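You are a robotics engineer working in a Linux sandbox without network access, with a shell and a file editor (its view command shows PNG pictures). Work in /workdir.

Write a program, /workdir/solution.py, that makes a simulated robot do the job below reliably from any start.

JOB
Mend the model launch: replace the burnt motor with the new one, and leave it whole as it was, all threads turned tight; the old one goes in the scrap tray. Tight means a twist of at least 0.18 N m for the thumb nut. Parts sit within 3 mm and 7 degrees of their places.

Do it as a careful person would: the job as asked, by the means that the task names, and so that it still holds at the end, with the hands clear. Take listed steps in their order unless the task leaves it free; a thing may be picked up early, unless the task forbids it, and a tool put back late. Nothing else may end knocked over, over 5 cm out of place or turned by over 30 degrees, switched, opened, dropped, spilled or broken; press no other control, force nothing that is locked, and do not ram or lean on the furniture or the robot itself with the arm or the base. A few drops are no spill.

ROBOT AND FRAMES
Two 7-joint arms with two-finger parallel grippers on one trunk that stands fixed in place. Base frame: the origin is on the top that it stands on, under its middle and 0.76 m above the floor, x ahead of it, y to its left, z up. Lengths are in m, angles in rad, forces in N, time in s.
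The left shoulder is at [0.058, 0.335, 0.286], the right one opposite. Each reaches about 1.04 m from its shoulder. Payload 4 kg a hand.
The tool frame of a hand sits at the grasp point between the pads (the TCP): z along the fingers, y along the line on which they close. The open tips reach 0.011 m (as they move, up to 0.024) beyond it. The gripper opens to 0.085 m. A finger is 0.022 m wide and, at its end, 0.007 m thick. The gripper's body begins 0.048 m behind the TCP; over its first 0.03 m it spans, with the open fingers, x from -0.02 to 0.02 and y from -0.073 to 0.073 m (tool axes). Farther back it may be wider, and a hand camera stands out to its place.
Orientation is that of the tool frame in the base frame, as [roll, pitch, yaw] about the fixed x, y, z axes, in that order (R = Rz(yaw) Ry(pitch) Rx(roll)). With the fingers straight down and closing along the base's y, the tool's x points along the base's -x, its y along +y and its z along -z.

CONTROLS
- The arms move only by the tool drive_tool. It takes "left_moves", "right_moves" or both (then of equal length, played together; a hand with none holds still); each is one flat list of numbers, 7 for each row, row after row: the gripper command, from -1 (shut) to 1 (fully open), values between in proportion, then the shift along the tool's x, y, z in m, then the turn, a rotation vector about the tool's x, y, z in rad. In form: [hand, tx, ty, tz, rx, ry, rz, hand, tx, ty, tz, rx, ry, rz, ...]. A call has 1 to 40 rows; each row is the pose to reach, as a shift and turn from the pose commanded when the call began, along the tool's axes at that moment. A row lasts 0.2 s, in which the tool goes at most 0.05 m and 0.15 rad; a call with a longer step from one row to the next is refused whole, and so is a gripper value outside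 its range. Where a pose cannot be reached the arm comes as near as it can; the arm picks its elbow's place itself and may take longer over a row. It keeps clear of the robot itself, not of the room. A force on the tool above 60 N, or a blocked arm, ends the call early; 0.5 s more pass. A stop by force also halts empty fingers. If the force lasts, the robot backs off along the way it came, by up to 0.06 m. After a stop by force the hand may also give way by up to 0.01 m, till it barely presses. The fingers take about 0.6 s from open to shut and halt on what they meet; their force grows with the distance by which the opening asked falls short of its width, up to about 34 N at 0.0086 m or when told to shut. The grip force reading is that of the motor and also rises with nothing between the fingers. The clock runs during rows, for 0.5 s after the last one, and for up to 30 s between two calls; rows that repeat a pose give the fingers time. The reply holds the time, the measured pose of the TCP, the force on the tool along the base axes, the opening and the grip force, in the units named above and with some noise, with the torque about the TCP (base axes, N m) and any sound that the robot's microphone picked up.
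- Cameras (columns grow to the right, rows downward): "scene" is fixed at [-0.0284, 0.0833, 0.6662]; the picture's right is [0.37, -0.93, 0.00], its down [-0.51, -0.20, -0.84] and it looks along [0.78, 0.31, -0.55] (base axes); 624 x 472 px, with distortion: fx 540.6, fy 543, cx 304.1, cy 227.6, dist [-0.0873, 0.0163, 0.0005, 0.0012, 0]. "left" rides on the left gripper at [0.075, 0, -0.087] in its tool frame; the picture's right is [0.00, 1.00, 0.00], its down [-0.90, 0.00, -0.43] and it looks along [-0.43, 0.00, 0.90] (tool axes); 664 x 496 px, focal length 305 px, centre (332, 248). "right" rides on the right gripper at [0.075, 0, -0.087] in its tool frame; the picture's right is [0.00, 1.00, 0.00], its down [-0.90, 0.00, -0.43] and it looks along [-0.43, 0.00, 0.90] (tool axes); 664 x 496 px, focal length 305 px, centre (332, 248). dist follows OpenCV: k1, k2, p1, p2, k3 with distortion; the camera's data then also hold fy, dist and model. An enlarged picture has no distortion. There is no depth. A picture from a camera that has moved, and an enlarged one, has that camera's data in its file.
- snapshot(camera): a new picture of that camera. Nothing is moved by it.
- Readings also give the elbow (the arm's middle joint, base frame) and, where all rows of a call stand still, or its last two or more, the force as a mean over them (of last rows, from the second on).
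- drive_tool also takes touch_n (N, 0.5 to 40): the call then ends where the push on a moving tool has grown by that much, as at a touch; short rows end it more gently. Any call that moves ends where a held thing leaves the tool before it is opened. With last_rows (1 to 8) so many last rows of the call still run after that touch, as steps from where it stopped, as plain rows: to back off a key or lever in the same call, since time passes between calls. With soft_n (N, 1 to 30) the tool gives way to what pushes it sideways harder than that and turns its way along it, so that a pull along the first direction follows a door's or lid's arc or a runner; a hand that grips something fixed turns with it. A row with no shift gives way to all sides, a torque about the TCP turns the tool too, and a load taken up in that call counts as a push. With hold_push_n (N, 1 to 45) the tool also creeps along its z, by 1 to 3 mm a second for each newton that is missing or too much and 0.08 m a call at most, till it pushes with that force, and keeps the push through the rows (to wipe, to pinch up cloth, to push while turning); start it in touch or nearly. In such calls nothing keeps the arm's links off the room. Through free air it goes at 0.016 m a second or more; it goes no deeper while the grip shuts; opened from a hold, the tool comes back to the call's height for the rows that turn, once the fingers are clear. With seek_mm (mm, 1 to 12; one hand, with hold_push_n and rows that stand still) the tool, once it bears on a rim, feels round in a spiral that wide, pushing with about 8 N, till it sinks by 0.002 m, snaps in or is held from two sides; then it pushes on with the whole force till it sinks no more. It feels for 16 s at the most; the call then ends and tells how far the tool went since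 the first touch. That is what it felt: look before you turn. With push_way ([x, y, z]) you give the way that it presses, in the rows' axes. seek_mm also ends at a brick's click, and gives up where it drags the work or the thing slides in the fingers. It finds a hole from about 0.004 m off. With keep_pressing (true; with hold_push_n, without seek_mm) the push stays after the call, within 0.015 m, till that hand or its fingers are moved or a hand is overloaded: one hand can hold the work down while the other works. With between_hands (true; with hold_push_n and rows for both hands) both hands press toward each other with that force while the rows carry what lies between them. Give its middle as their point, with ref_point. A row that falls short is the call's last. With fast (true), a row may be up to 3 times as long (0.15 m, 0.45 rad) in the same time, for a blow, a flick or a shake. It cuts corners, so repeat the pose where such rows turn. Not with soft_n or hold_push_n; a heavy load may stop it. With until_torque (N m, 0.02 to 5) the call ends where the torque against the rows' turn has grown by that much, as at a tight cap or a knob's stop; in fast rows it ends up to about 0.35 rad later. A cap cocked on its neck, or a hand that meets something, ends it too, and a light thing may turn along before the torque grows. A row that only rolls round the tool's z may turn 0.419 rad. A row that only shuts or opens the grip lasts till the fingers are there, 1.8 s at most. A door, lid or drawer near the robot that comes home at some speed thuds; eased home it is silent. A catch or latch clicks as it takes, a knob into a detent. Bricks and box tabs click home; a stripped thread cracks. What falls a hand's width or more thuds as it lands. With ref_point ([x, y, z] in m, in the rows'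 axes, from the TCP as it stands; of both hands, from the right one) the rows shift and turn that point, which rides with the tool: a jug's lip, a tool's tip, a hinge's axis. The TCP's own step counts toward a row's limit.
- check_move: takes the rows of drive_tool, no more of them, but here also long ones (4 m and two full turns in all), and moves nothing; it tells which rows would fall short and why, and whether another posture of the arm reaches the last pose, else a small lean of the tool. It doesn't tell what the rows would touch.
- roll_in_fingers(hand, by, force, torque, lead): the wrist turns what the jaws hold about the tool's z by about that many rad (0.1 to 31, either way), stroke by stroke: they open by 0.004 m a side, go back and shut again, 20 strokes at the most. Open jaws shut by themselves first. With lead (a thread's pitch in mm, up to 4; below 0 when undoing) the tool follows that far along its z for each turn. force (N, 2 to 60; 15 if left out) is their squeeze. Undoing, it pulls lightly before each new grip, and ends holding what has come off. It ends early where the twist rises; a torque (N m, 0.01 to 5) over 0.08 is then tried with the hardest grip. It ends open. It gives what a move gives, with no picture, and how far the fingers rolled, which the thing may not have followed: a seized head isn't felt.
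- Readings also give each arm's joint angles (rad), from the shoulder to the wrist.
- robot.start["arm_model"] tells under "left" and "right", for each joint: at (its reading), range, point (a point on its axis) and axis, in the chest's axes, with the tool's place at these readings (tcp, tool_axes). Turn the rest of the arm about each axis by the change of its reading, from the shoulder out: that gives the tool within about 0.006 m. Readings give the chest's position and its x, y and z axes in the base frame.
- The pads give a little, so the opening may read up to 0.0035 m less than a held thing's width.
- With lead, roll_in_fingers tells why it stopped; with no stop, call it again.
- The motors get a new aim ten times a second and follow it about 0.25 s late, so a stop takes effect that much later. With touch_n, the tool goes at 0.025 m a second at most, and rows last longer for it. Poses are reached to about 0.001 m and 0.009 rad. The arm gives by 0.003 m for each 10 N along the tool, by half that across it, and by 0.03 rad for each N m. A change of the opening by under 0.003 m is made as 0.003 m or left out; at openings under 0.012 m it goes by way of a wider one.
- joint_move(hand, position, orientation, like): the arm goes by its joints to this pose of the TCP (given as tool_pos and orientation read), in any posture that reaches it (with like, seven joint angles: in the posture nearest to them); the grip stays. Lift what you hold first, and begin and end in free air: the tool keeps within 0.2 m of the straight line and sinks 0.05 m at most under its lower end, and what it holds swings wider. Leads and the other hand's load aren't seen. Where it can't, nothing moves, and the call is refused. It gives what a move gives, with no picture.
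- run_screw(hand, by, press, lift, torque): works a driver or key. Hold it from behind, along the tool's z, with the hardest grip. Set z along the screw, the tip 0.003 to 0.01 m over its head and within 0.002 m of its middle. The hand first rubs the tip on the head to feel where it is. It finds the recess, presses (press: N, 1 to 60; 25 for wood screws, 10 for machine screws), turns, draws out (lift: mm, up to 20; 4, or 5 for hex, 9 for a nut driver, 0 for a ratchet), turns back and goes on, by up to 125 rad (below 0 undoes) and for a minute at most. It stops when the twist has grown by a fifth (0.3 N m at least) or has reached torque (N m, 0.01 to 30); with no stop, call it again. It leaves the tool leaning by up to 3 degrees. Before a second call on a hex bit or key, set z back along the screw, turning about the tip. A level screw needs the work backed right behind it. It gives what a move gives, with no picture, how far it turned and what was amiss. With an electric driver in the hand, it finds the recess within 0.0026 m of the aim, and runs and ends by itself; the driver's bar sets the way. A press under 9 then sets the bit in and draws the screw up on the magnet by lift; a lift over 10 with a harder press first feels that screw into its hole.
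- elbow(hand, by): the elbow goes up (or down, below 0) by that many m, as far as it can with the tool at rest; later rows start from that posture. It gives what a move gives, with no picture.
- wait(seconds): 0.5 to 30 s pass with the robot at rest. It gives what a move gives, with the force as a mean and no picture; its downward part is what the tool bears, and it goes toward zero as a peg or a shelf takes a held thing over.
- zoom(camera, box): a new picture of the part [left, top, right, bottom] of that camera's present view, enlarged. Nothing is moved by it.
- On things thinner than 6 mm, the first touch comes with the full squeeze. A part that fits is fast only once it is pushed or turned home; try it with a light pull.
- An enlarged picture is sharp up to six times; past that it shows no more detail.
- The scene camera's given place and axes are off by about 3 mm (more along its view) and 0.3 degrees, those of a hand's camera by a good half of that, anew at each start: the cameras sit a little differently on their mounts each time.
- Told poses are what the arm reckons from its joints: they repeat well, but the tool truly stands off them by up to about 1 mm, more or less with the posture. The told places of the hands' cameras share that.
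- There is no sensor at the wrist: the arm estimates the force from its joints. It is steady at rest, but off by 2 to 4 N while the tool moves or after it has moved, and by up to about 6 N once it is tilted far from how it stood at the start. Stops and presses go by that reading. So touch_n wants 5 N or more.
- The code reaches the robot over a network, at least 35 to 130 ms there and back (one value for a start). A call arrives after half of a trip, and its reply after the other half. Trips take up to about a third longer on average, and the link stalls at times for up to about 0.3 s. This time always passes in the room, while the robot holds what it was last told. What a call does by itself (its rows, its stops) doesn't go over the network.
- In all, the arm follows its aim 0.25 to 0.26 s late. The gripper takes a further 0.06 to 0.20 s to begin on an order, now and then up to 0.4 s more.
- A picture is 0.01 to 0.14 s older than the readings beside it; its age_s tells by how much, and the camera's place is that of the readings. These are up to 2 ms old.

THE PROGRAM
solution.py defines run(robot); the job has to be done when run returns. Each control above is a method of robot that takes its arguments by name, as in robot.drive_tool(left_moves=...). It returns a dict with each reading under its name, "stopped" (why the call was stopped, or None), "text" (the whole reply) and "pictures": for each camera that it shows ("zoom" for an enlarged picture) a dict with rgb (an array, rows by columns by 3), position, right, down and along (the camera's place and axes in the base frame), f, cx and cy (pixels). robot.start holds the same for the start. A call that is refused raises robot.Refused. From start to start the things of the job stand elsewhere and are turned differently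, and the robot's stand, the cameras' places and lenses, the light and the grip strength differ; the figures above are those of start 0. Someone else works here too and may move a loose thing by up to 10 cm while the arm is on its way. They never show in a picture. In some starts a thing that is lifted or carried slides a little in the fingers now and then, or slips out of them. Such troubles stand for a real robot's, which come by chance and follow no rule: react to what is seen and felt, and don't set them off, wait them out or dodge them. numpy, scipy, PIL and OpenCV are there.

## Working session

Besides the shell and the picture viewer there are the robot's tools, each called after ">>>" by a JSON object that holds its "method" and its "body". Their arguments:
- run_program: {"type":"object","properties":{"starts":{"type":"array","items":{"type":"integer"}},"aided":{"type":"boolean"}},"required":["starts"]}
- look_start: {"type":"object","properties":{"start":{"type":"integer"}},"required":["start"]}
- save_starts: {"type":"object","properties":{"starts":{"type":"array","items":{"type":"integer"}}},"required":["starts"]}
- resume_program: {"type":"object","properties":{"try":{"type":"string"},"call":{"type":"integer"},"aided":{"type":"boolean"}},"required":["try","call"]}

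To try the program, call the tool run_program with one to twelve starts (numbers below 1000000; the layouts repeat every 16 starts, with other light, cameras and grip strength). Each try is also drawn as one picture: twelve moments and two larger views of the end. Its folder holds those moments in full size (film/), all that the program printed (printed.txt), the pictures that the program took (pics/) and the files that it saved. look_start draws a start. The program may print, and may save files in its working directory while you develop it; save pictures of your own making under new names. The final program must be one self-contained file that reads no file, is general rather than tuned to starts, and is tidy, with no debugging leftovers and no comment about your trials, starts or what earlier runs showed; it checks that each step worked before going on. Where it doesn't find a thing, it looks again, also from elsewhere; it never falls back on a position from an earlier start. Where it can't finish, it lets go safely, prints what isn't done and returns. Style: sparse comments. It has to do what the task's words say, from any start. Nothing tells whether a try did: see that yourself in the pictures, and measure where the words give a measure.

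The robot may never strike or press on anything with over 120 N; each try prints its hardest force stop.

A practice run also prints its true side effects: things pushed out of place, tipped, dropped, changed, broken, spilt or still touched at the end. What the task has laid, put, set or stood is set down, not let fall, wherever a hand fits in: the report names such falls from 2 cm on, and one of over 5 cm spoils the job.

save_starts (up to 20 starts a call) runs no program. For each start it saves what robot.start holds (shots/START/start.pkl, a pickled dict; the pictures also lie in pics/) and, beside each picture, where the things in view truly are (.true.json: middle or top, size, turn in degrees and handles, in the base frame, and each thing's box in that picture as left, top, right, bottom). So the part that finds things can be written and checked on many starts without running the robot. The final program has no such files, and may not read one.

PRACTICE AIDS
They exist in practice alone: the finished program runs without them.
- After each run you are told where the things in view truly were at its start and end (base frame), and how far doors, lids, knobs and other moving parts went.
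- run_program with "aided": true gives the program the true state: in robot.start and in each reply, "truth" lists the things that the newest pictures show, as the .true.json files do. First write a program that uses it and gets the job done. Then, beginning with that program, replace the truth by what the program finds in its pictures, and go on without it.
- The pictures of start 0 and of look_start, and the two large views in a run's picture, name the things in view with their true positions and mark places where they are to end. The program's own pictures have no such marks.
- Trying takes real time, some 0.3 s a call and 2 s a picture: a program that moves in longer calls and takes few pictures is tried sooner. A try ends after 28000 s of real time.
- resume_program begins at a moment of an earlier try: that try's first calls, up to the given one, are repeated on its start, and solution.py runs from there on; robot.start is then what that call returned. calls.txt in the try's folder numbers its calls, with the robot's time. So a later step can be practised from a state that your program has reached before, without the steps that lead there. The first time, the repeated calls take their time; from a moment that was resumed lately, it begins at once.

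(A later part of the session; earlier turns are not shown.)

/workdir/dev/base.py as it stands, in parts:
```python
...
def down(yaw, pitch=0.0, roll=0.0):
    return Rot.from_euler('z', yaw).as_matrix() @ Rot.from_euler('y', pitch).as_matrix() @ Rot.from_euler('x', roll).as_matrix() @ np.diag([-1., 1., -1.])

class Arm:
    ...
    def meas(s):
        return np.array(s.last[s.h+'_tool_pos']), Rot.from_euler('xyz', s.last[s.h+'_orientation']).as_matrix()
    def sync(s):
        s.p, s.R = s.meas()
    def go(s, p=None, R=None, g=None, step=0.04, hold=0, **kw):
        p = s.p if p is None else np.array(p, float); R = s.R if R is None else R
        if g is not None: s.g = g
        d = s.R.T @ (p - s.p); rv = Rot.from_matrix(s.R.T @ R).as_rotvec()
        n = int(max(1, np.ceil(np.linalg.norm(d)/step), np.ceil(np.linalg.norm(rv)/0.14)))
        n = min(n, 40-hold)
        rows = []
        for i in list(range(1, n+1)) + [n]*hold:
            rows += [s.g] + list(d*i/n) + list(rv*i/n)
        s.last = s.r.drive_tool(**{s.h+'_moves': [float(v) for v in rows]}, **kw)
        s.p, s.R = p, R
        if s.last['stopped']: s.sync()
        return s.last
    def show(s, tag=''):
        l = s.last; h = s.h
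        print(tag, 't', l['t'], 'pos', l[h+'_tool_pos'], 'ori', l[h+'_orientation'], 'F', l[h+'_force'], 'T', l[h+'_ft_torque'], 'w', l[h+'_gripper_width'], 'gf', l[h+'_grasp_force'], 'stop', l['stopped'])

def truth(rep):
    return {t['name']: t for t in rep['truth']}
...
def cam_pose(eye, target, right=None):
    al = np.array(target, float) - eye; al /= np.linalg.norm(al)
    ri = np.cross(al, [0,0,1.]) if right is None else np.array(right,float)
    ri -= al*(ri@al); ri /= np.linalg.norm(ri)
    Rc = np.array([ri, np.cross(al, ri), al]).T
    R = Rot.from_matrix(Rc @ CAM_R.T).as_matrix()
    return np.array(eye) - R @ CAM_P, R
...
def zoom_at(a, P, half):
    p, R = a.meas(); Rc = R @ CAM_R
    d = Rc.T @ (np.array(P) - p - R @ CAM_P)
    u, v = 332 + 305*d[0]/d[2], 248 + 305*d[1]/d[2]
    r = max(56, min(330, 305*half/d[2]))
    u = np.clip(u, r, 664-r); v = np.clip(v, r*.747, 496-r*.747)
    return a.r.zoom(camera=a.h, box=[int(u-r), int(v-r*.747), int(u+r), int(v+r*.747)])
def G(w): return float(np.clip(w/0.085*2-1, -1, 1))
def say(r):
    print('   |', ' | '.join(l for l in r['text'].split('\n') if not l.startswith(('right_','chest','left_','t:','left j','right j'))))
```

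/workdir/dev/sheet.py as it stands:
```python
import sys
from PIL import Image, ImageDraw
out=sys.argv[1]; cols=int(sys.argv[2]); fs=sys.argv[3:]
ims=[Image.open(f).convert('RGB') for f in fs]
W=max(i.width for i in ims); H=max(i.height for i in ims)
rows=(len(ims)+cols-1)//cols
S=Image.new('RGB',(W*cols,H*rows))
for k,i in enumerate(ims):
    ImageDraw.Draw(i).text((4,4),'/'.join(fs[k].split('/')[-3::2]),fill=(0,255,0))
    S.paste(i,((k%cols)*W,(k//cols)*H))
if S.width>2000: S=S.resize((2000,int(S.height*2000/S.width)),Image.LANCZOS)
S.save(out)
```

View /workdir/pics/a.png

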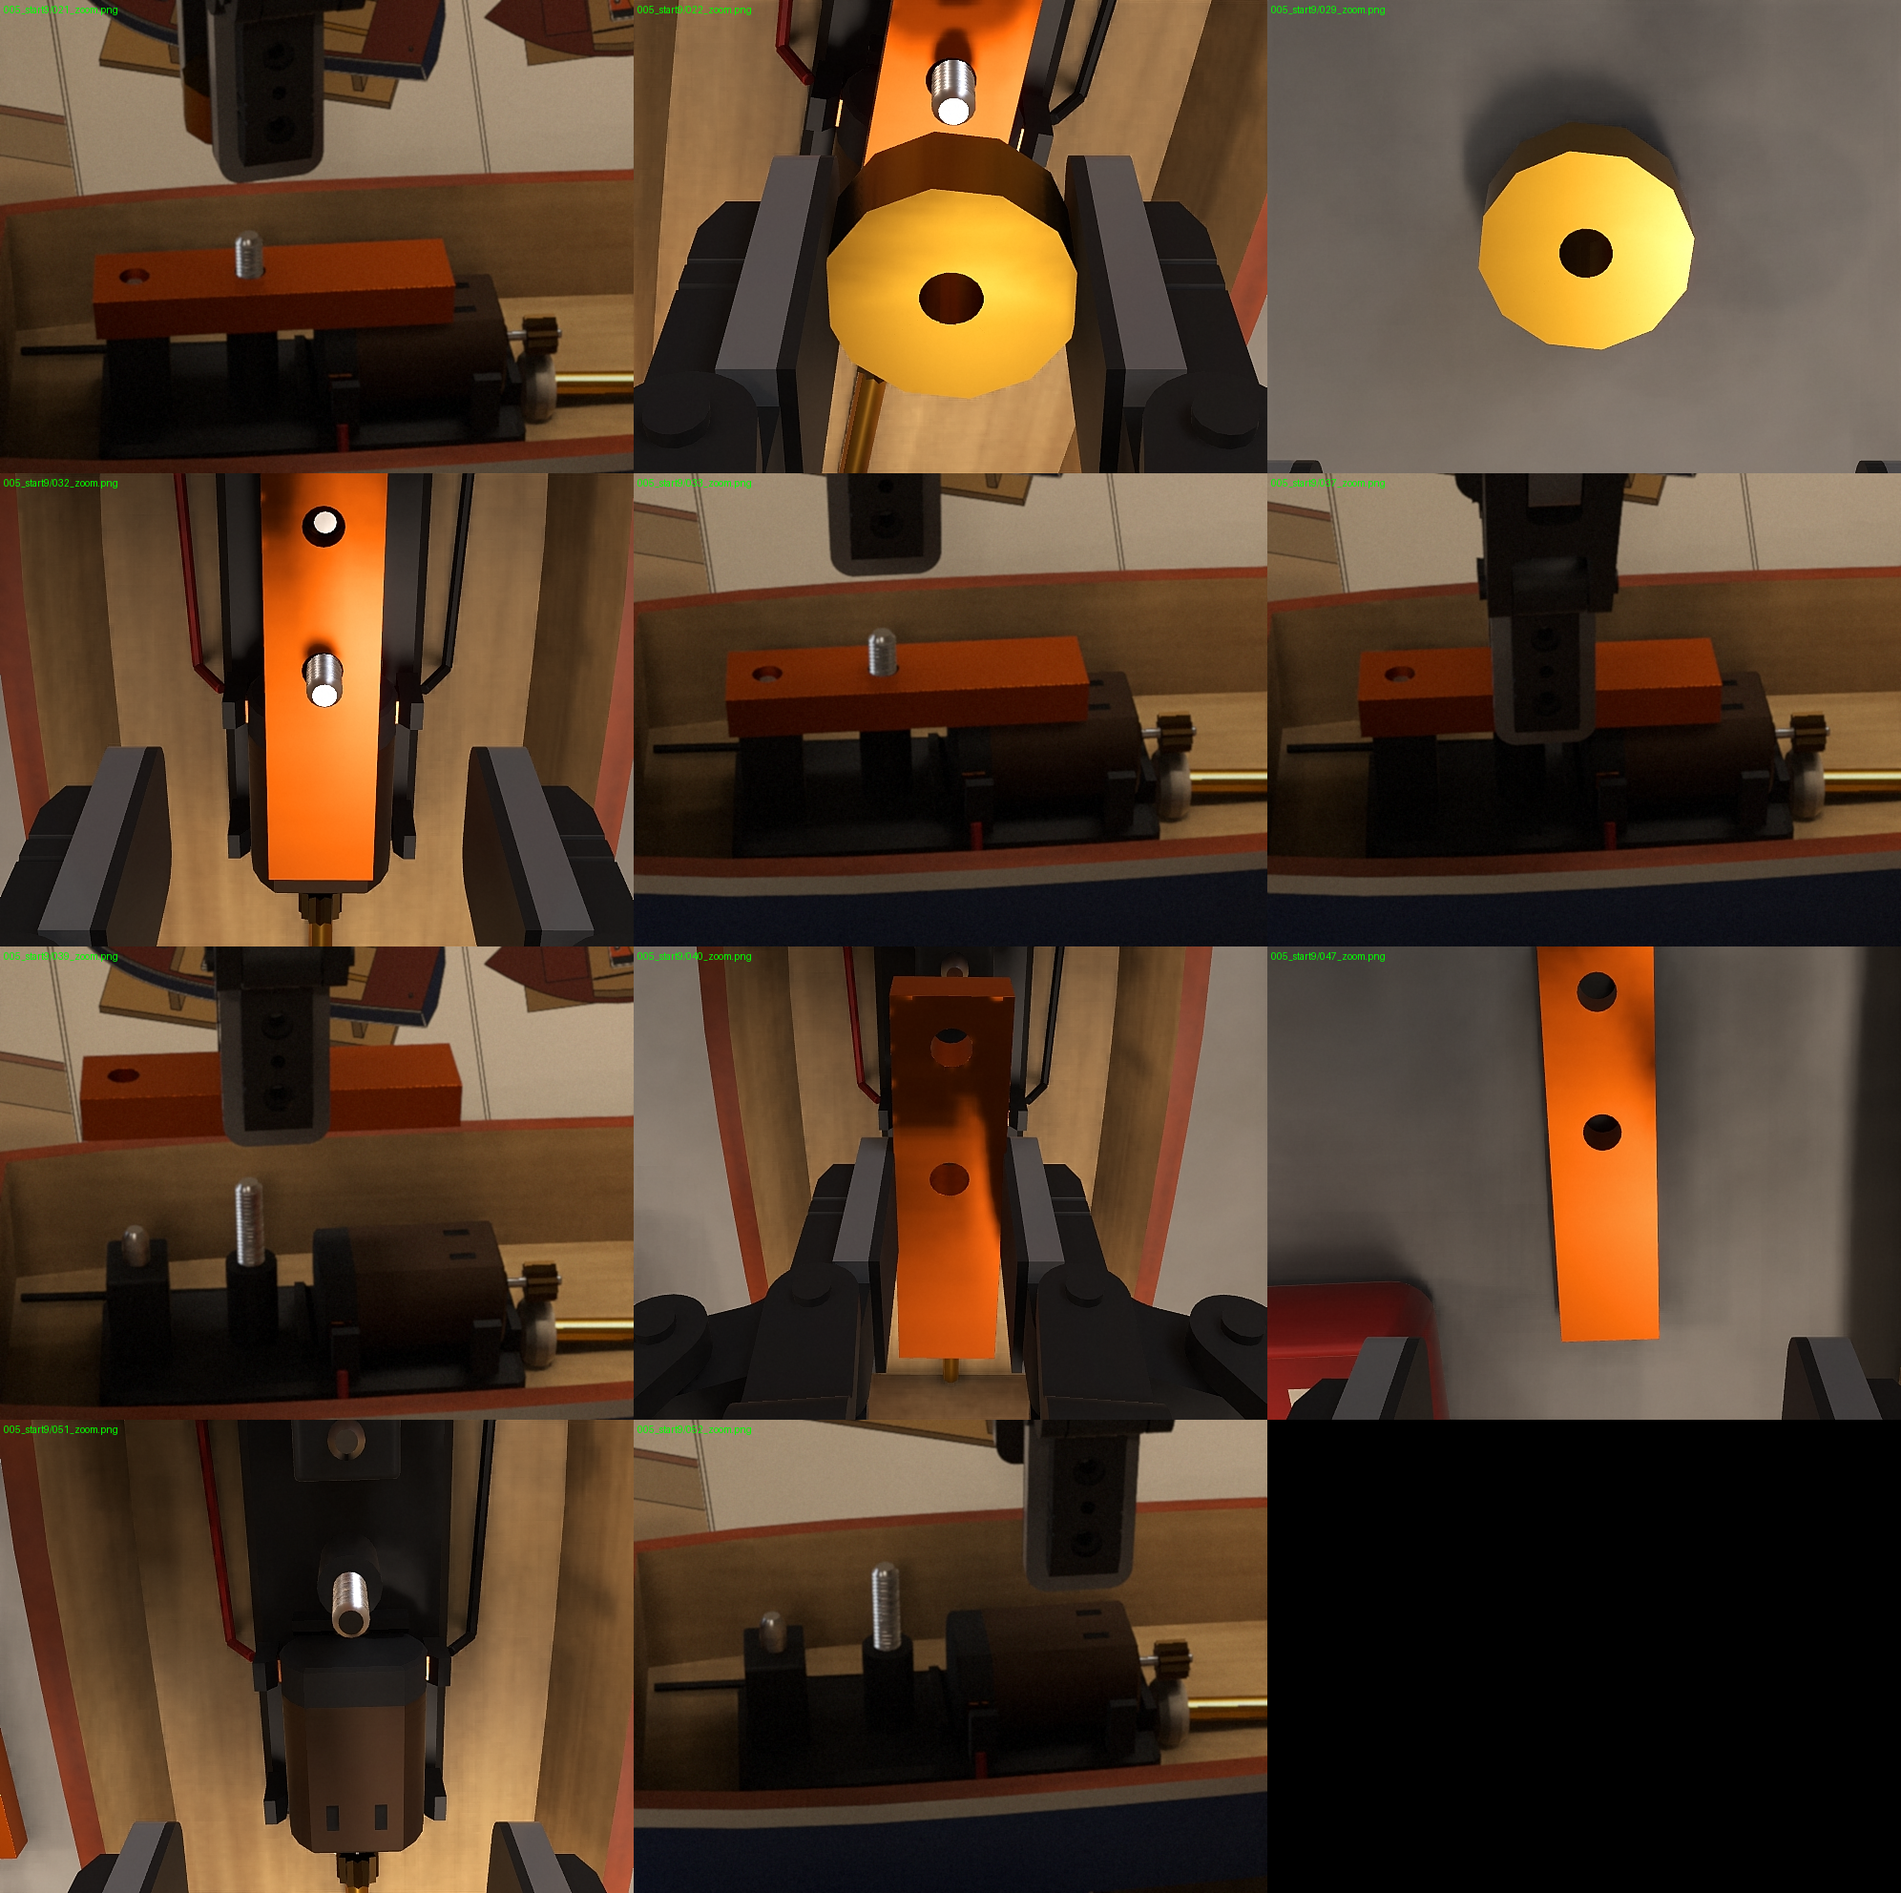

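```bash
cd /workdir; cat > dev/grid.py <<'E'
import sys, json, numpy as np, cv2
def load(f):
    d=json.load(open(f[:-4]+'.json')); d={k:(np.array(v) if isinstance(v,list) else v) for k,v in d.items()}
    d['rgb']=cv2.imread(f)[:,:,::-1].copy(); return d
def proj(pic,P):
    d=np.asarray(P)-pic['position']; z=d@pic['along']
    return np.stack([pic['cx']+pic['f']*(d@pic['right'])/z, pic['cy']+pic.get('fy',pic['f'])*(d@pic['down'])/z],-1)
def ortho(f,o,e1,e2,r1,r2,out,s=12,gam=0.55):
    pic=load(f); a=np.arange(r1[0]*s,r1[1]*s)/s; b=np.arange(r2[1]*s,r2[0]*s,-1)/s
    P=o+a[None,:,None]*e1*1e-3+b[:,None,None]*e2*1e-3
    uv=proj(pic,P).astype(np.float32)-0.5
    im=cv2.remap(pic['rgb'],uv[...,0],uv[...,1],cv2.INTER_CUBIC)
    im=(255*(im/255.)**gam).astype(np.uint8).copy()
    for x in range(int(np.ceil(r1[0]/5))*5,r1[1],5):
        X=int((x-r1[0])*s); cv2.line(im,(X,0),(X,12),(0,255,0),1); cv2.putText(im,str(x),(X-8,26),0,0.4,(0,255,0),1)
        for y in range(int(np.ceil(r2[0]/5))*5,r2[1],5): cv2.circle(im,(X,int((r2[1]-y)*s)),1,(0,255,0),-1)
    for y in range(int(np.ceil(r2[0]/5))*5,r2[1],5):
        Y=int((r2[1]-y)*s); cv2.putText(im,str(y),(2,Y+4),0,0.4,(0,255,0),1)
    if out: cv2.imwrite(out,im[:,:,::-1])
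    return im
E
python3 - <<'E'
import sys; sys.path.insert(0,'/workdir/dev')
from grid import *
yaw=np.radians(-5); ax=np.array([np.cos(yaw),np.sin(yaw),0]); ay=np.array([-ax[1],ax[0],0]); Z=np.array([0,0,1.])
o=np.array([0.719,0.463,0])
a=ortho('runs/005_start9/pics/039_zoom.png',o,ax,Z,(-40,75),(20,85),None)
b=ortho('runs/005_start9/pics/039_zoom.png',o-0.019*ay,ax,Z,(-40,75),(20,70),None)
cv2.imwrite('pics/a.png',np.vstack([a,b])[:,:,::-1])
E
```

```text
(no output)
```

View /workdir/pics/a.png

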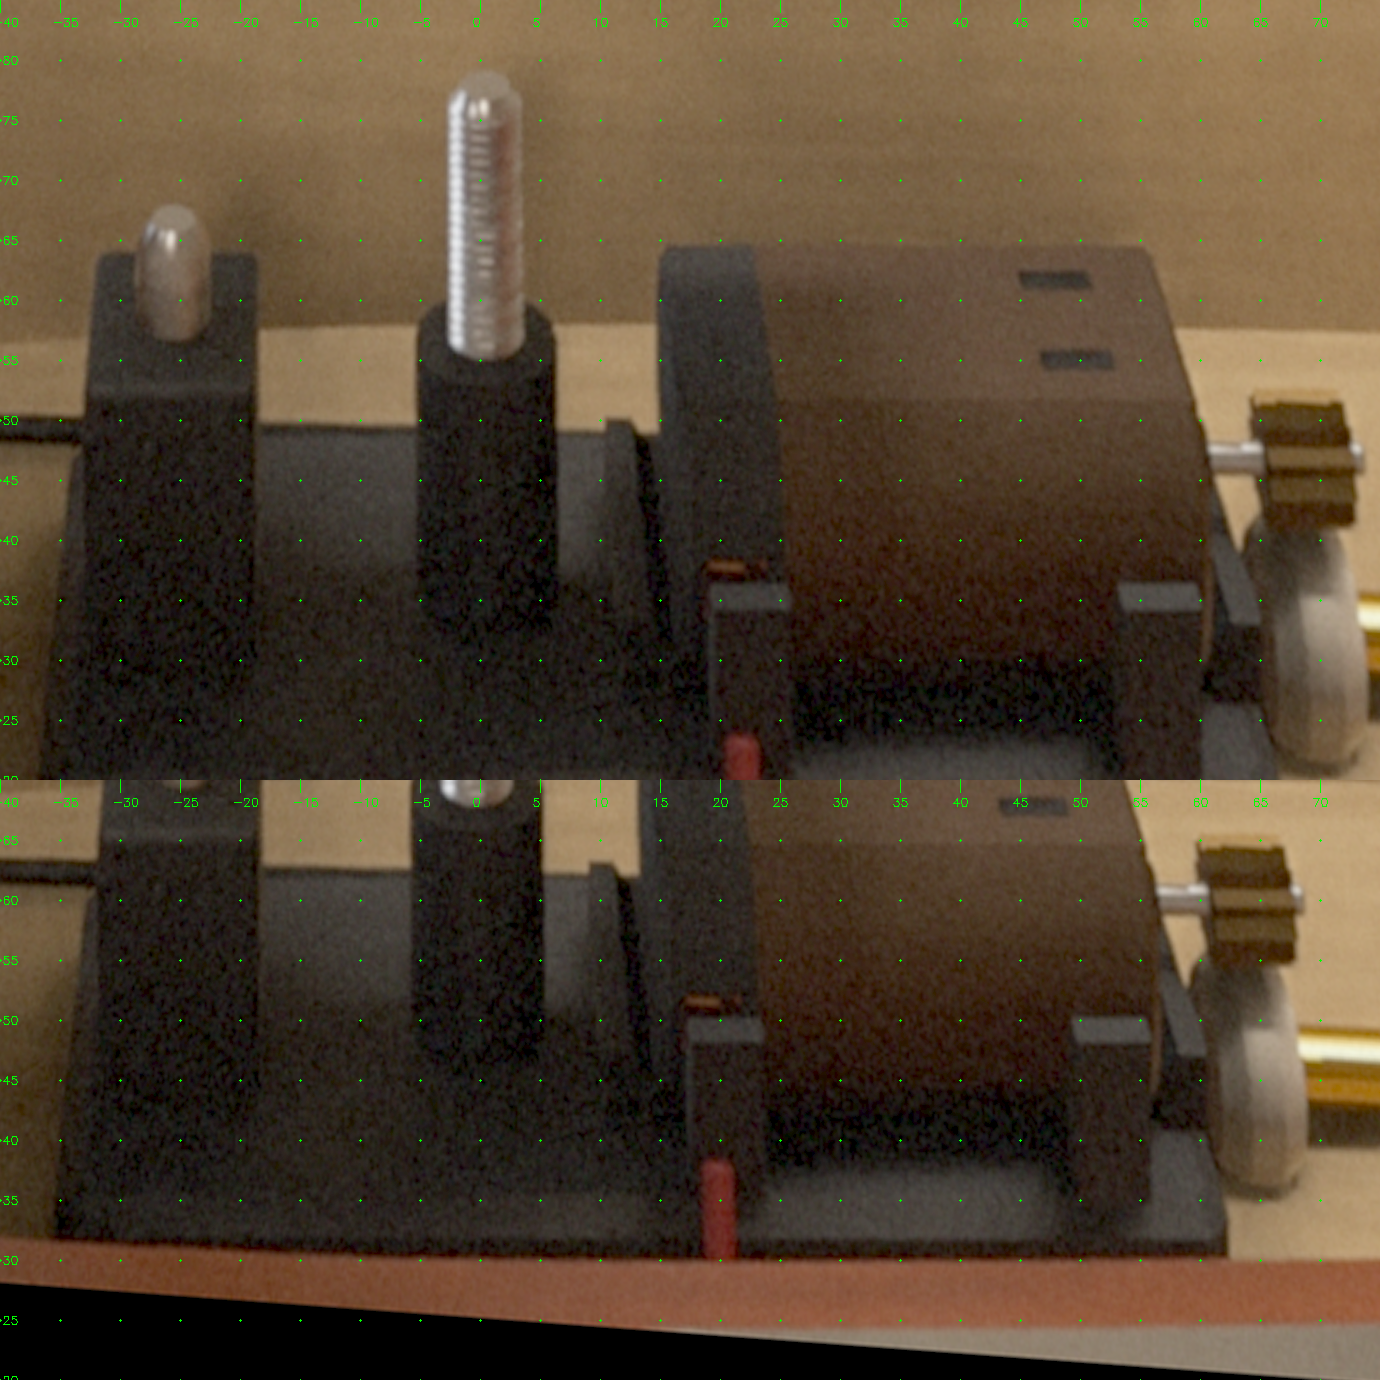

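```bash
cd /workdir; cat dev/base.py > solution.py; cat >> solution.py <<'E'

def tr(r):
    for n,t in truth(r).items():
        if n in ('launch hull','new motor','motor clamp','thumb nut','burnt motor'): print('      ', n, t['centre'], t['yaw'], t['tilt'], t['foot_top_z'])
def run(robot):
    a = Arm(robot); b = Arm(robot, 'right'); a.g = -1
    nut = np.array([0.719,0.463,0.075]); yaw = np.radians(-5)
    ax = np.array([np.cos(yaw), np.sin(yaw), 0]); ay = np.array([-ax[1], ax[0], 0]); Z = np.array([0,0,1.])
    tgt = nut + 0.015*ax - [0,0,0.02]
    def at(u, v, z): return np.array([nut[0], nut[1], z]) + u*ax + v*ay
    a.go(a.p + 0.02*Z, step=0.01)
    a.go(a.p + 0.03*Z, down(yaw))
    spot = np.array([0.57, 0.30, 0])
    a.go(spot + 0.15*Z); a.go(spot + 0.02*Z)
    r = a.go(spot - 0.0*Z, step=0.003, touch_n=6); a.show('nut down')
    a.go(g=G(0.045), hold=2)
    a.go(spot + 0.15*Z); a.go(at(0.0,0,0.13), g=G(0.04))
    a.go(at(0.005,0,0.083), step=0.01); a.go(g=-1, hold=4); a.show('clamp'); 
    r = a.go(at(0.005,0,0.12), step=0.005); a.show('lift')
    spot = np.array([0.755, 0.25, 0])
    a.go(at(0,0,0.15)); a.go(at(0,0,0.15)+[0.07,0,0], hold=1)
    zoom_at(a, tgt, 0.06)
    a.go(at(0,-0.1,0.15))
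    p, R = cam_pose(tgt - 0.45*ay - 0.03*ax + [0,0,0.33], tgt)
    b.go(p, R)
    a.go(spot + 0.15*Z); a.go(spot + 0.02*Z)
    r = a.go(spot - 0.0*Z, step=0.003, touch_n=6); a.show('clamp down'); tr(r)
    a.go(g=G(0.035), hold=2)
    a.go(spot + 0.15*Z); a.go(at(0.0365,0,0.13), g=G(0.045))
    a.go(at(0.0365,0,0.08)); r = a.go(at(0.0365,0,0.064), step=0.004, touch_n=6); a.show('at motor')
    a.go(g=-1, hold=4); a.show('motor')
    zoom_at(a, at(0.035,0,0.05), 0.04)
    for i in range(4):
        r = a.go(a.p + 0.004*Z, step=0.002); a.show('lift'); say(r)
    tr(r)
    a.go(at(0.0365,0,0.13)); zoom_at(a, a.p-0.01*Z, 0.04)
    tray = np.array([0.858, 0.263, 0])
    a.go(tray + 0.15*Z); a.go(tray + 0.03*Z)
    r = a.go(tray + 0.005*Z, step=0.003, touch_n=6); a.show('motor down'); tr(r)
    a.go(g=G(0.042), hold=2); a.go(tray + 0.1*Z); zoom_at(a, tray, 0.08)
    a.go(tray + 0.15*Z)
    p, R = cam_pose(tgt - 0.30*ay - 0.03*ax + [0,0,0.25], tgt)
    a.go(at(0.0,0,0.15), g=1); zoom_at(a, tgt, 0.06)
    a.go(at(0.05,0,0.12)); zoom_at(a, tgt, 0.06)
    a.go(at(0.09,0,0.12)); zoom_at(a, at(0.035,0,0.04), 0.05)
    a.go(at(0.12,0,0.13)); zoom_at(a, at(0.035,0,0.04), 0.05)
    b.go(p, R); zoom_at(b, at(0.025,0,0.045), 0.05)
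    p, R = cam_pose(tgt - 0.45*ay - 0.03*ax + [0,0,0.33], tgt)
    b.go(p, R)
    m = np.array([0.68,0.294,0])
    a.go(m + 0.15*Z, down(-np.pi/2)); a.go(m + 0.07*Z); zoom_at(a, m-0.01*Z, 0.045)
    a.go(m + 0.04*Z + [0,-0.05,0]); zoom_at(a, m-0.01*Z, 0.045)
    a.go(m + 0.07*Z, down(0)); zoom_at(a, m-0.01*Z, 0.045)
E
```

```text
(no output)
```

>>> {"method": "resume_program", "body": {"try": "004_start9", "call": 11, "aided": true}}

```text
start 9: the program ran to its end; ended at 351 s after 57 calls; force stops 2, the hardest at 60 N; side effects: none; picture: runs/006_start9/film.png
truly, at the start (base frame, m): launch hull middle [0.735, 0.463, 0.03], turned -5.0 degrees; new motor middle [0.68, 0.294, -0.008], turned -90.0 degrees; motor clamp middle [0.724, 0.464, 0.062], turned -5.0 degrees; thumb nut middle [0.719, 0.464, 0.075], turned -5.0 degrees; burnt motor middle [0.763, 0.46, 0.045], turned -5.0 degrees; scrap tray top [0.858, 0.263, -0.016], turned -3.0 degrees; launch leaflet middle [0.743, 0.704, 0.113], turned 6.0 degrees
truly, at the end (base frame, m): launch hull middle [0.72, 0.405, 0.038], turned -23.0 degrees; new motor middle [0.68, 0.294, -0.008], turned -90.0 degrees; motor clamp middle [0.73, 0.249, -0.015], turned -6.0 degrees; thumb nut middle [0.569, 0.3, -0.012], turned -57.0 degrees; burnt motor middle [0.764, 0.371, 0.005], turned -15.0 degrees; scrap tray top [0.852, 0.245, -0.016], turned -9.0 degrees; scrap tray middle [0.852, 0.245, -0.006], turned -9.0 degrees; green plug middle [0.994, 0.26, -0.014], turned -180.0 degrees; green lead middle [0.994, 0.443, -0.018]; launch leaflet middle [0.743, 0.704, 0.113], turned 6.0 degrees; yellow plug middle [1.104, 0.277, -0.014], turned 90.0 degrees; blue plug middle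 [1.107, 0.332, -0.014], turned 90.0 degrees
op None
lift t 289.4 pos [0.7234, 0.4615, 0.1211] ori [3.141, 0.0, 3.054] F [1.3, -1.3, 1.9] T [0.25, 0.13, -0.16] w 0.0205 gf 39.7 stop None
clamp down t 301.6 pos [0.7298, 0.2491, 0.0064] ori [3.142, 0.005, 3.056] F [-1.0, 0.4, 3.1] T [0.04, -0.08, -0.02] w 0.0201 gf 39.3 stop stopped in row 7 (left hand): the force on the tool changed by as much as was asked; the commanded pose now lies on the row's line, as far along as the tool got
       launch hull [0.735, 0.462, 0.03] -5.0 0 [-0.02, 0.08]
       new motor [0.68, 0.294, -0.008] -90.0 0 [-0.02, 0.003]
       motor clamp [0.73, 0.249, -0.015] -6.0 0 [-0.02, -0.01]
       thumb nut [0.569, 0.3, -0.012] -57.0 0 [-0.02, -0.004]
       burnt motor [0.762, 0.459, 0.046] -5.0 0 [0.034, 0.057]
at motor t 308.9 pos [0.7558, 0.4598, 0.064] ori [3.14, 0.006, 3.056] F [-0.9, -0.8, 1.6] T [0.13, -0.04, 0.0] w 0.0452 gf 0.1 stop None
motor t 310.9 pos [0.7557, 0.4598, 0.0648] ori [3.14, 0.007, 3.054] F [-0.7, 1.2, 3.2] T [-0.06, -0.06, -0.19] w 0.03 gf 40.0 stop None
lift t 312.3 pos [0.7557, 0.4597, 0.0681] ori [3.14, 0.007, 3.054] F [-0.8, -1.1, 0.8] T [0.1, -0.14, -0.3] w 0.03 gf 39.8 stop None
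   | 
lift t 313.5 pos [0.7551, 0.4597, 0.0722] ori [3.14, 0.007, 3.054] F [0.1, -1.5, 0.0] T [0.26, -0.01, -0.24] w 0.03 gf 39.5 stop None
   | 
lift t 314.7 pos [0.7559, 0.4598, 0.0768] ori [3.14, 0.007, 3.054] F [0.7, -1.7, 1.1] T [0.29, 0.09, -0.31] w 0.03 gf 39.7 stop None
   | 
lift t 316.0 pos [0.7557, 0.4597, 0.0806] ori [3.14, 0.007, 3.054] F [-1.5, -1.2, -0.4] T [0.27, -0.32, -0.29] w 0.03 gf 39.9 stop None
   | 
       launch hull [0.735, 0.462, 0.03] -5.0 0 [-0.02, 0.08]
       new motor [0.68, 0.294, -0.008] -90.0 0 [-0.02, 0.003]
       motor clamp [0.73, 0.249, -0.015] -6.0 0 [-0.02, -0.01]
       thumb nut [0.569, 0.3, -0.012] -57.0 0 [-0.02, -0.004]
       burnt motor [0.762, 0.459, 0.061] -5.0 0 [0.05, 0.073]
motor down t 321.5 pos [0.778, 0.4178, 0.0805] ori [3.128, 0.009, 3.063] F [-0.5, 1.8, 1.8] T [0.04, -0.11, -0.3] w 0.03 gf 39.4 stop stopped in row 3 (left hand): the force on the tool changed by as much as was asked; the commanded pose now lies on the row's line, as far along as the tool got
       launch hull [0.735, 0.461, 0.03] -6.0 0 [-0.02, 0.08]
       new motor [0.68, 0.294, -0.008] -90.0 0 [-0.02, 0.003]
       motor clamp [0.73, 0.249, -0.015] -6.0 0 [-0.02, -0.01]
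       thumb nut [0.569, 0.3, -0.012] -57.0 0 [-0.02, -0.004]
       burnt motor [0.785, 0.417, 0.061] -5.0 0 [0.05, 0.073]
```

```bash
cd /workdir; P=runs/006_start9/pics; ls $P | grep png; python3 dev/sheet.py pics/a.png 3 $(ls $P/*zoom.png | tail -12)
```

```text
034_zoom.png
047_zoom.png
053_zoom.png
060_zoom.png
063_zoom.png
065_zoom.png
067_zoom.png
070_zoom.png
072_zoom.png
076_zoom.png
078_zoom.png
080_zoom.png
```

View /workdir/pics/a.png

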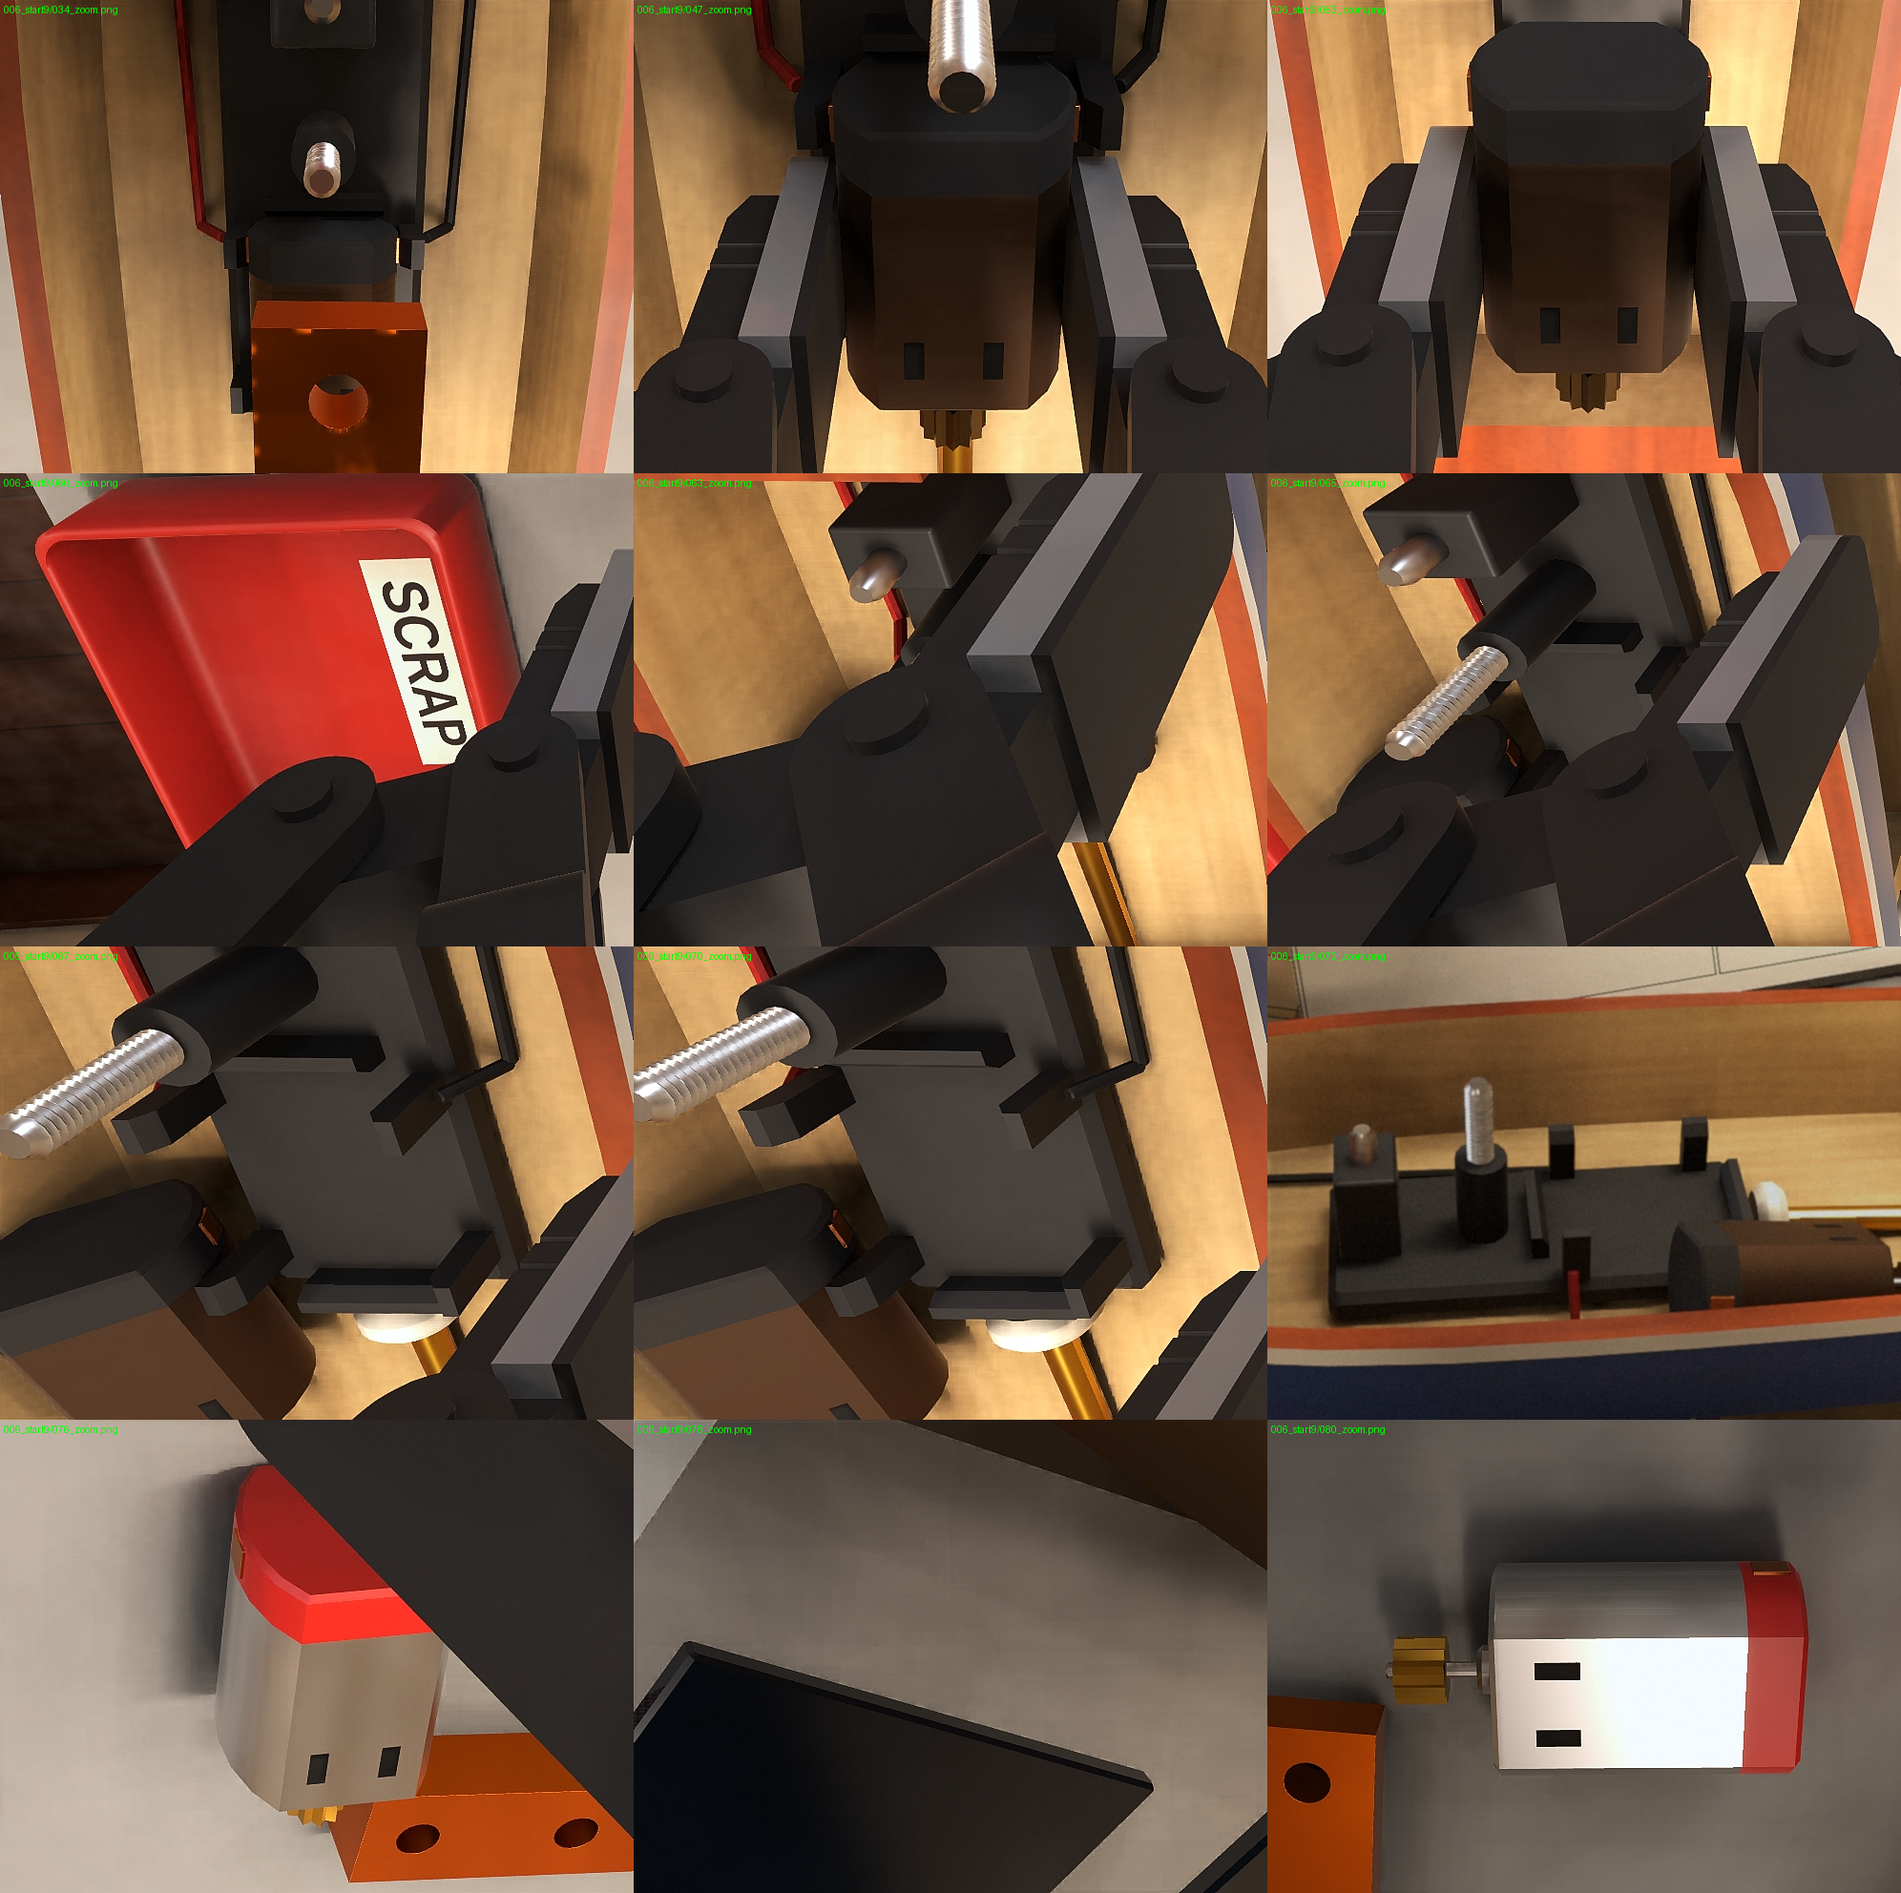

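```bash
cd /workdir; cat runs/006_start9/calls.txt | sed -n 20,70p | tr '\n' ';'; head -c 900 runs/006_start9/printed.txt
```

```text
20 285.2 s drive_tool;21 287.2 s drive_tool;22 289.4 s drive_tool;23 290.3 s drive_tool;24 292.3 s drive_tool;25 292.4 s zoom;26 294.6 s drive_tool;27 296.4 s drive_tool;28 297.9 s drive_tool;29 299.5 s drive_tool;30 301.6 s drive_tool;31 303.0 s drive_tool;32 304.4 s drive_tool;33 306.2 s drive_tool;34 307.3 s drive_tool;35 308.9 s drive_tool;36 310.9 s drive_tool;37 311.0 s zoom;38 312.3 s drive_tool;39 313.5 s drive_tool;40 314.7 s drive_tool;41 316.0 s drive_tool;42 317.2 s drive_tool;43 317.4 s zoom;44 318.9 s drive_tool;45 320.3 s drive_tool;46 321.5 s drive_tool;47 322.9 s drive_tool;48 324.4 s drive_tool;49 324.5 s zoom;50 330.9 s drive_tool;51 333.4 s drive_tool;52 333.5 s zoom;53 334.9 s drive_tool;54 335.0 s zoom;55 336.2 s drive_tool;56 336.4 s zoom;57 337.8 s drive_tool;58 337.9 s zoom;59 339.6 s drive_tool;60 339.7 s zoom;61 341.5 s drive_tool;62 344.7 s drive_tool;63 345.7 s drive_tool;64 345.8 s zoom;65 347.2 s drive_tool;66 347.3 s zoom;67 350.4 s drive_tool;68 350.5 s zoom;nut down t 278.7 pos [0.5708, 0.3003, 0.0055] ori [-3.14, 0.0, 3.056] F [-0.6, 0.3, 2.7] T [0.11, -0.24, 0.15] w 0.0267 gf 39.4 stop stopped in row 7 (left hand): the force on the tool changed by as much as was asked; the commanded pose now lies on the row's line, as far along as the tool got
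clamp t 287.2 pos [0.7234, 0.4627, 0.0836] ori [3.14, 0.0, 3.053] F [-1.3, 2.6, 1.6] T [0.12, -0.13, -0.02] w 0.0205 gf 39.5 stop None
lift t 289.4 pos [0.7234, 0.4615, 0.1211] ori [3.141, 0.0, 3.054] F [1.3, -1.3, 1.9] T [0.25, 0.13, -0.16] w 0.0205 gf 39.7 stop None
clamp down t 301.6 pos [0.7298, 0.2491, 0.0064] ori [3.142, 0.005, 3.056] F [-1.0, 0.4, 3.1] T [0.04, -0.08, -0.02] w 0.0201 gf 39.3 stop stopped in row 7 (left hand): the force on the tool changed by as much as was asked; the commanded pose now lies on the row's line, as far along as the tool got
       launch hull [0.735, 0.462, 0.03
```

View /workdir/runs/006_start9/film.png

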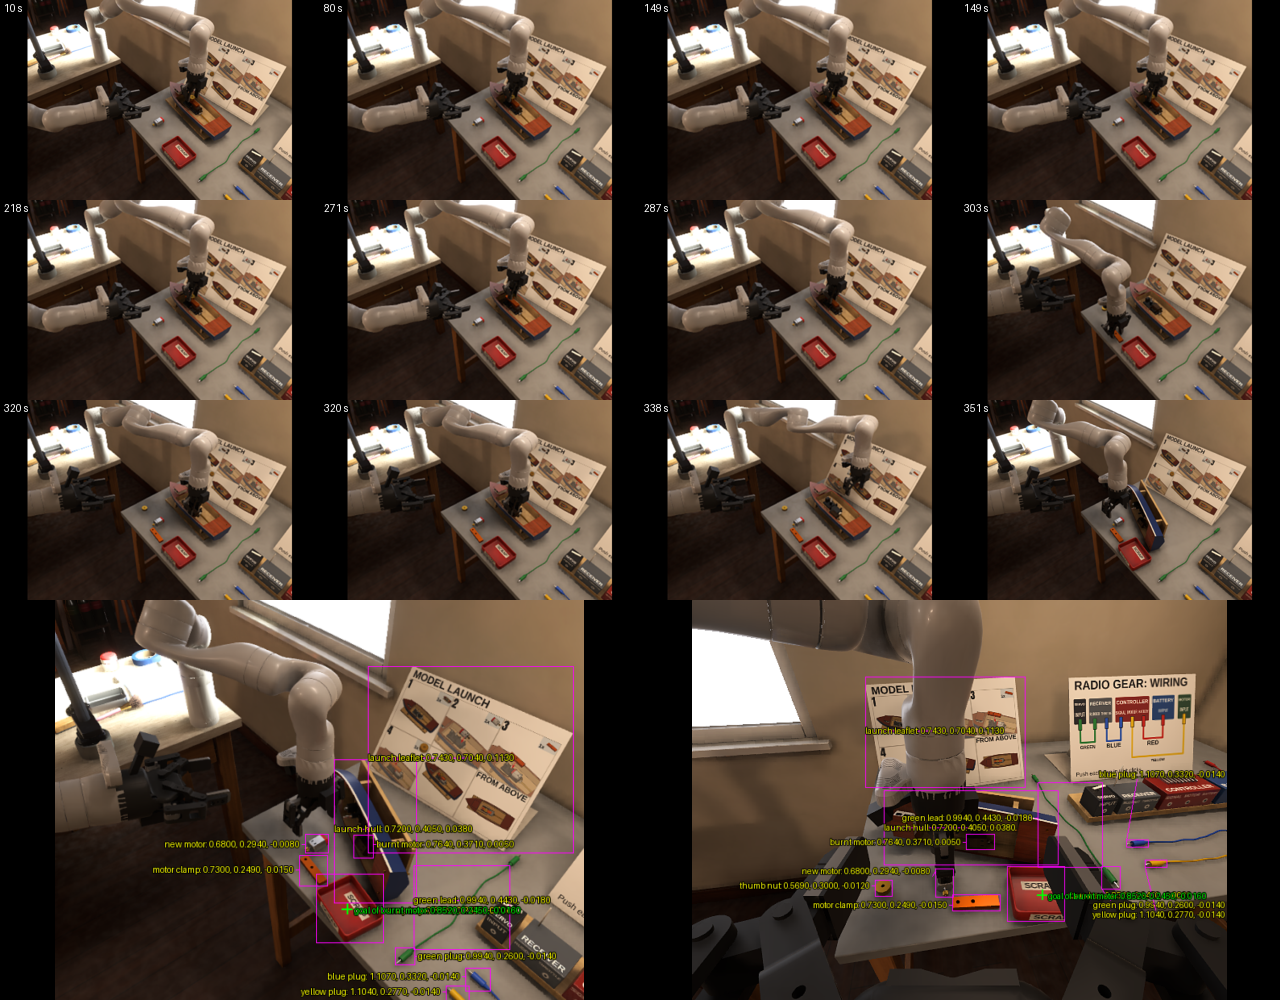

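```bash
cd /workdir; python3 - <<'E'
s=open('dev/base.py').read()
s=s.replace("""        if s.last['stopped']: s.sync()
""","""        m, mR = s.meas()
        if np.linalg.norm(m-p) > 0.003 or s.last['stopped']:
            print('OFF', s.h, 'want', np.round(p,4), 'got', m, s.last[s.h+'_joint angles'], s.last['stopped']); say(s.last)
        if s.last['stopped']:
            if 'touch_n' not in kw and 'hold_push_n' not in kw and 'until_torque' not in kw: raise RuntimeError('stop')
            s.sync()
""")
open('dev/base.py','w').write(s)
t=open('solution.py').read(); t=t[t.index('def tr(r)'):]
t=t.replace("    zoom_at(a, tgt, 0.06)\n    a.go(at(0,-0.1,0.15))","    a.go(at(0,-0.1,0.15))").replace("    zoom_at(a, at(0.035,0,0.05), 0.04)\n","").replace("; zoom_at(a, a.p-0.01*Z, 0.04)","")
t=t[:t.index("    m = np.array([0.68,0.294,0])")]
open('solution.py','w').write(s+'\n'+t)
E
```

```text
(no output)
```

>>> {"method": "resume_program", "body": {"try": "004_start9", "call": 11, "aided": true}}

```text
start 9: the program crashed; ended at 321 s after 31 calls; force stops 1, the hardest at 60 N; side effects: ln hull is still touched; ln burnt is still touched; picture: runs/007_start9/film.png
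truly, at the start (base frame, m): launch hull middle [0.735, 0.463, 0.03], turned -5.0 degrees; new motor middle [0.68, 0.294, -0.008], turned -90.0 degrees; motor clamp middle [0.724, 0.464, 0.062], turned -5.0 degrees; thumb nut middle [0.719, 0.464, 0.075], turned -5.0 degrees; burnt motor middle [0.763, 0.46, 0.045], turned -5.0 degrees; scrap tray top [0.858, 0.263, -0.016], turned -3.0 degrees; launch leaflet middle [0.743, 0.704, 0.113], turned 6.0 degrees
truly, at the end (base frame, m): launch hull middle [0.735, 0.461, 0.03], turned -6.0 degrees; new motor middle [0.68, 0.294, -0.008], turned -90.0 degrees; motor clamp middle [0.731, 0.251, -0.015], turned -6.0 degrees; thumb nut middle [0.569, 0.3, -0.012], turned -57.0 degrees; burnt motor middle [0.784, 0.417, 0.062], turned -5.0 degrees; scrap tray top [0.858, 0.263, -0.016], turned -3.0 degrees; scrap tray middle [0.858, 0.263, -0.006], turned -3.0 degrees; green lead middle [0.994, 0.443, -0.018]; launch leaflet middle [0.743, 0.704, 0.113], turned 6.0 degrees; green plug middle [0.994, 0.26, -0.014], turned -180.0 degrees; green plug middle [0.994, 0.626, -0.014], turned 0.0 degrees; blue plug middle [1.107, 0.332, -0.014], turned 90.0 degrees; yellow plug middle [1.104, 0.277, -0.014], turned 90.0 degrees
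8, 0.005, 3.053] F [-1.4, -0.9, 1.5] T [0.36, -0.2, -0.02] w 0.0452 gf 0.0 stop None
motor t 312.0 pos [0.7545, 0.46, 0.0642] ori [3.137, 0.005, 3.053] F [-2.6, 2.2, 2.3] T [0.21, -0.18, -0.2] w 0.03 gf 40.1 stop None
lift t 313.2 pos [0.7543, 0.4594, 0.0668] ori [3.135, 0.005, 3.053] F [0.4, 1.2, -1.8] T [0.46, -0.04, -0.21] w 0.03 gf 39.6 stop None
   | 
lift t 314.4 pos [0.7545, 0.4584, 0.0716] ori [3.138, 0.005, 3.052] F [-0.1, -0.8, 0.1] T [0.24, -0.05, -0.38] w 0.03 gf 39.8 stop None
   | 
lift t 315.6 pos [0.7541, 0.4589, 0.0759] ori [3.136, 0.005, 3.052] F [-0.8, -1.0, 1.8] T [0.28, -0.11, -0.29] w 0.03 gf 40.1 stop None
   | 
lift t 316.9 pos [0.7541, 0.4587, 0.0802] ori [3.138, 0.005, 3.052] F [-0.7, 0.0, 0.5] T [0.14, 0.01, -0.3] w 0.03 gf 39.8 stop None
   | 
       launch hull [0.735, 0.462, 0.03] -5.0 0 [-0.02, 0.08]
       new motor [0.68, 0.294, -0.008] -90.0 0 [-0.02, 0.003]
       motor clamp [0.731, 0.251, -0.015] -6.0 0 [-0.02, -0.01]
       thumb nut [0.569, 0.3, -0.012] -57.0 0 [-0.02, -0.004]
       burnt motor [0.761, 0.458, 0.061] -5.0 1 [0.05, 0.073]
OFF left want [0.858 0.263 0.15 ] got [0.7759 0.4149 0.134 ] [-0.103, 1.332, 0.73, 0.035, -0.719, 1.775, -2.923] None
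   | left hand out of reach, approached as far as the arm can: row 2 (row 2: joint 4 at its end (1 is at the shoulder); short by 0.025 m and 0.0 rad)
OFF left want [0.858 0.263 0.03 ] got [0.7763 0.418  0.0803] [-0.024, 1.309, 0.717, 0.328, -0.684, 1.573, -2.813] stopped in row 3 (left hand): the force on the tool passed its limit at 60 N (the readings are from after the stop); the commanded pose is now the measured one
   | stops so far: 1, the hardest at 60 N | stopped in row 3 (left hand): the force on the tool passed its limit at 60 N (the readings are from after the stop); the commanded pose is now the measured one
Traceback (most recent call last):
  File "solution.py", line 105, in run
    a.go(tray + 0.15*Z); a.go(tray + 0.03*Z)
                         ~~~~^^^^^^^^^^^^^^^
  File "solution.py", line 31, in go
    if 'touch_n' not in kw and 'hold_push_n' not in kw and 'until_torque' not in kw: raise RuntimeError('stop')
                                                                                     ^^^^^^^^^^^^^^^^^^^^^^^^^^
RuntimeError: stop
```

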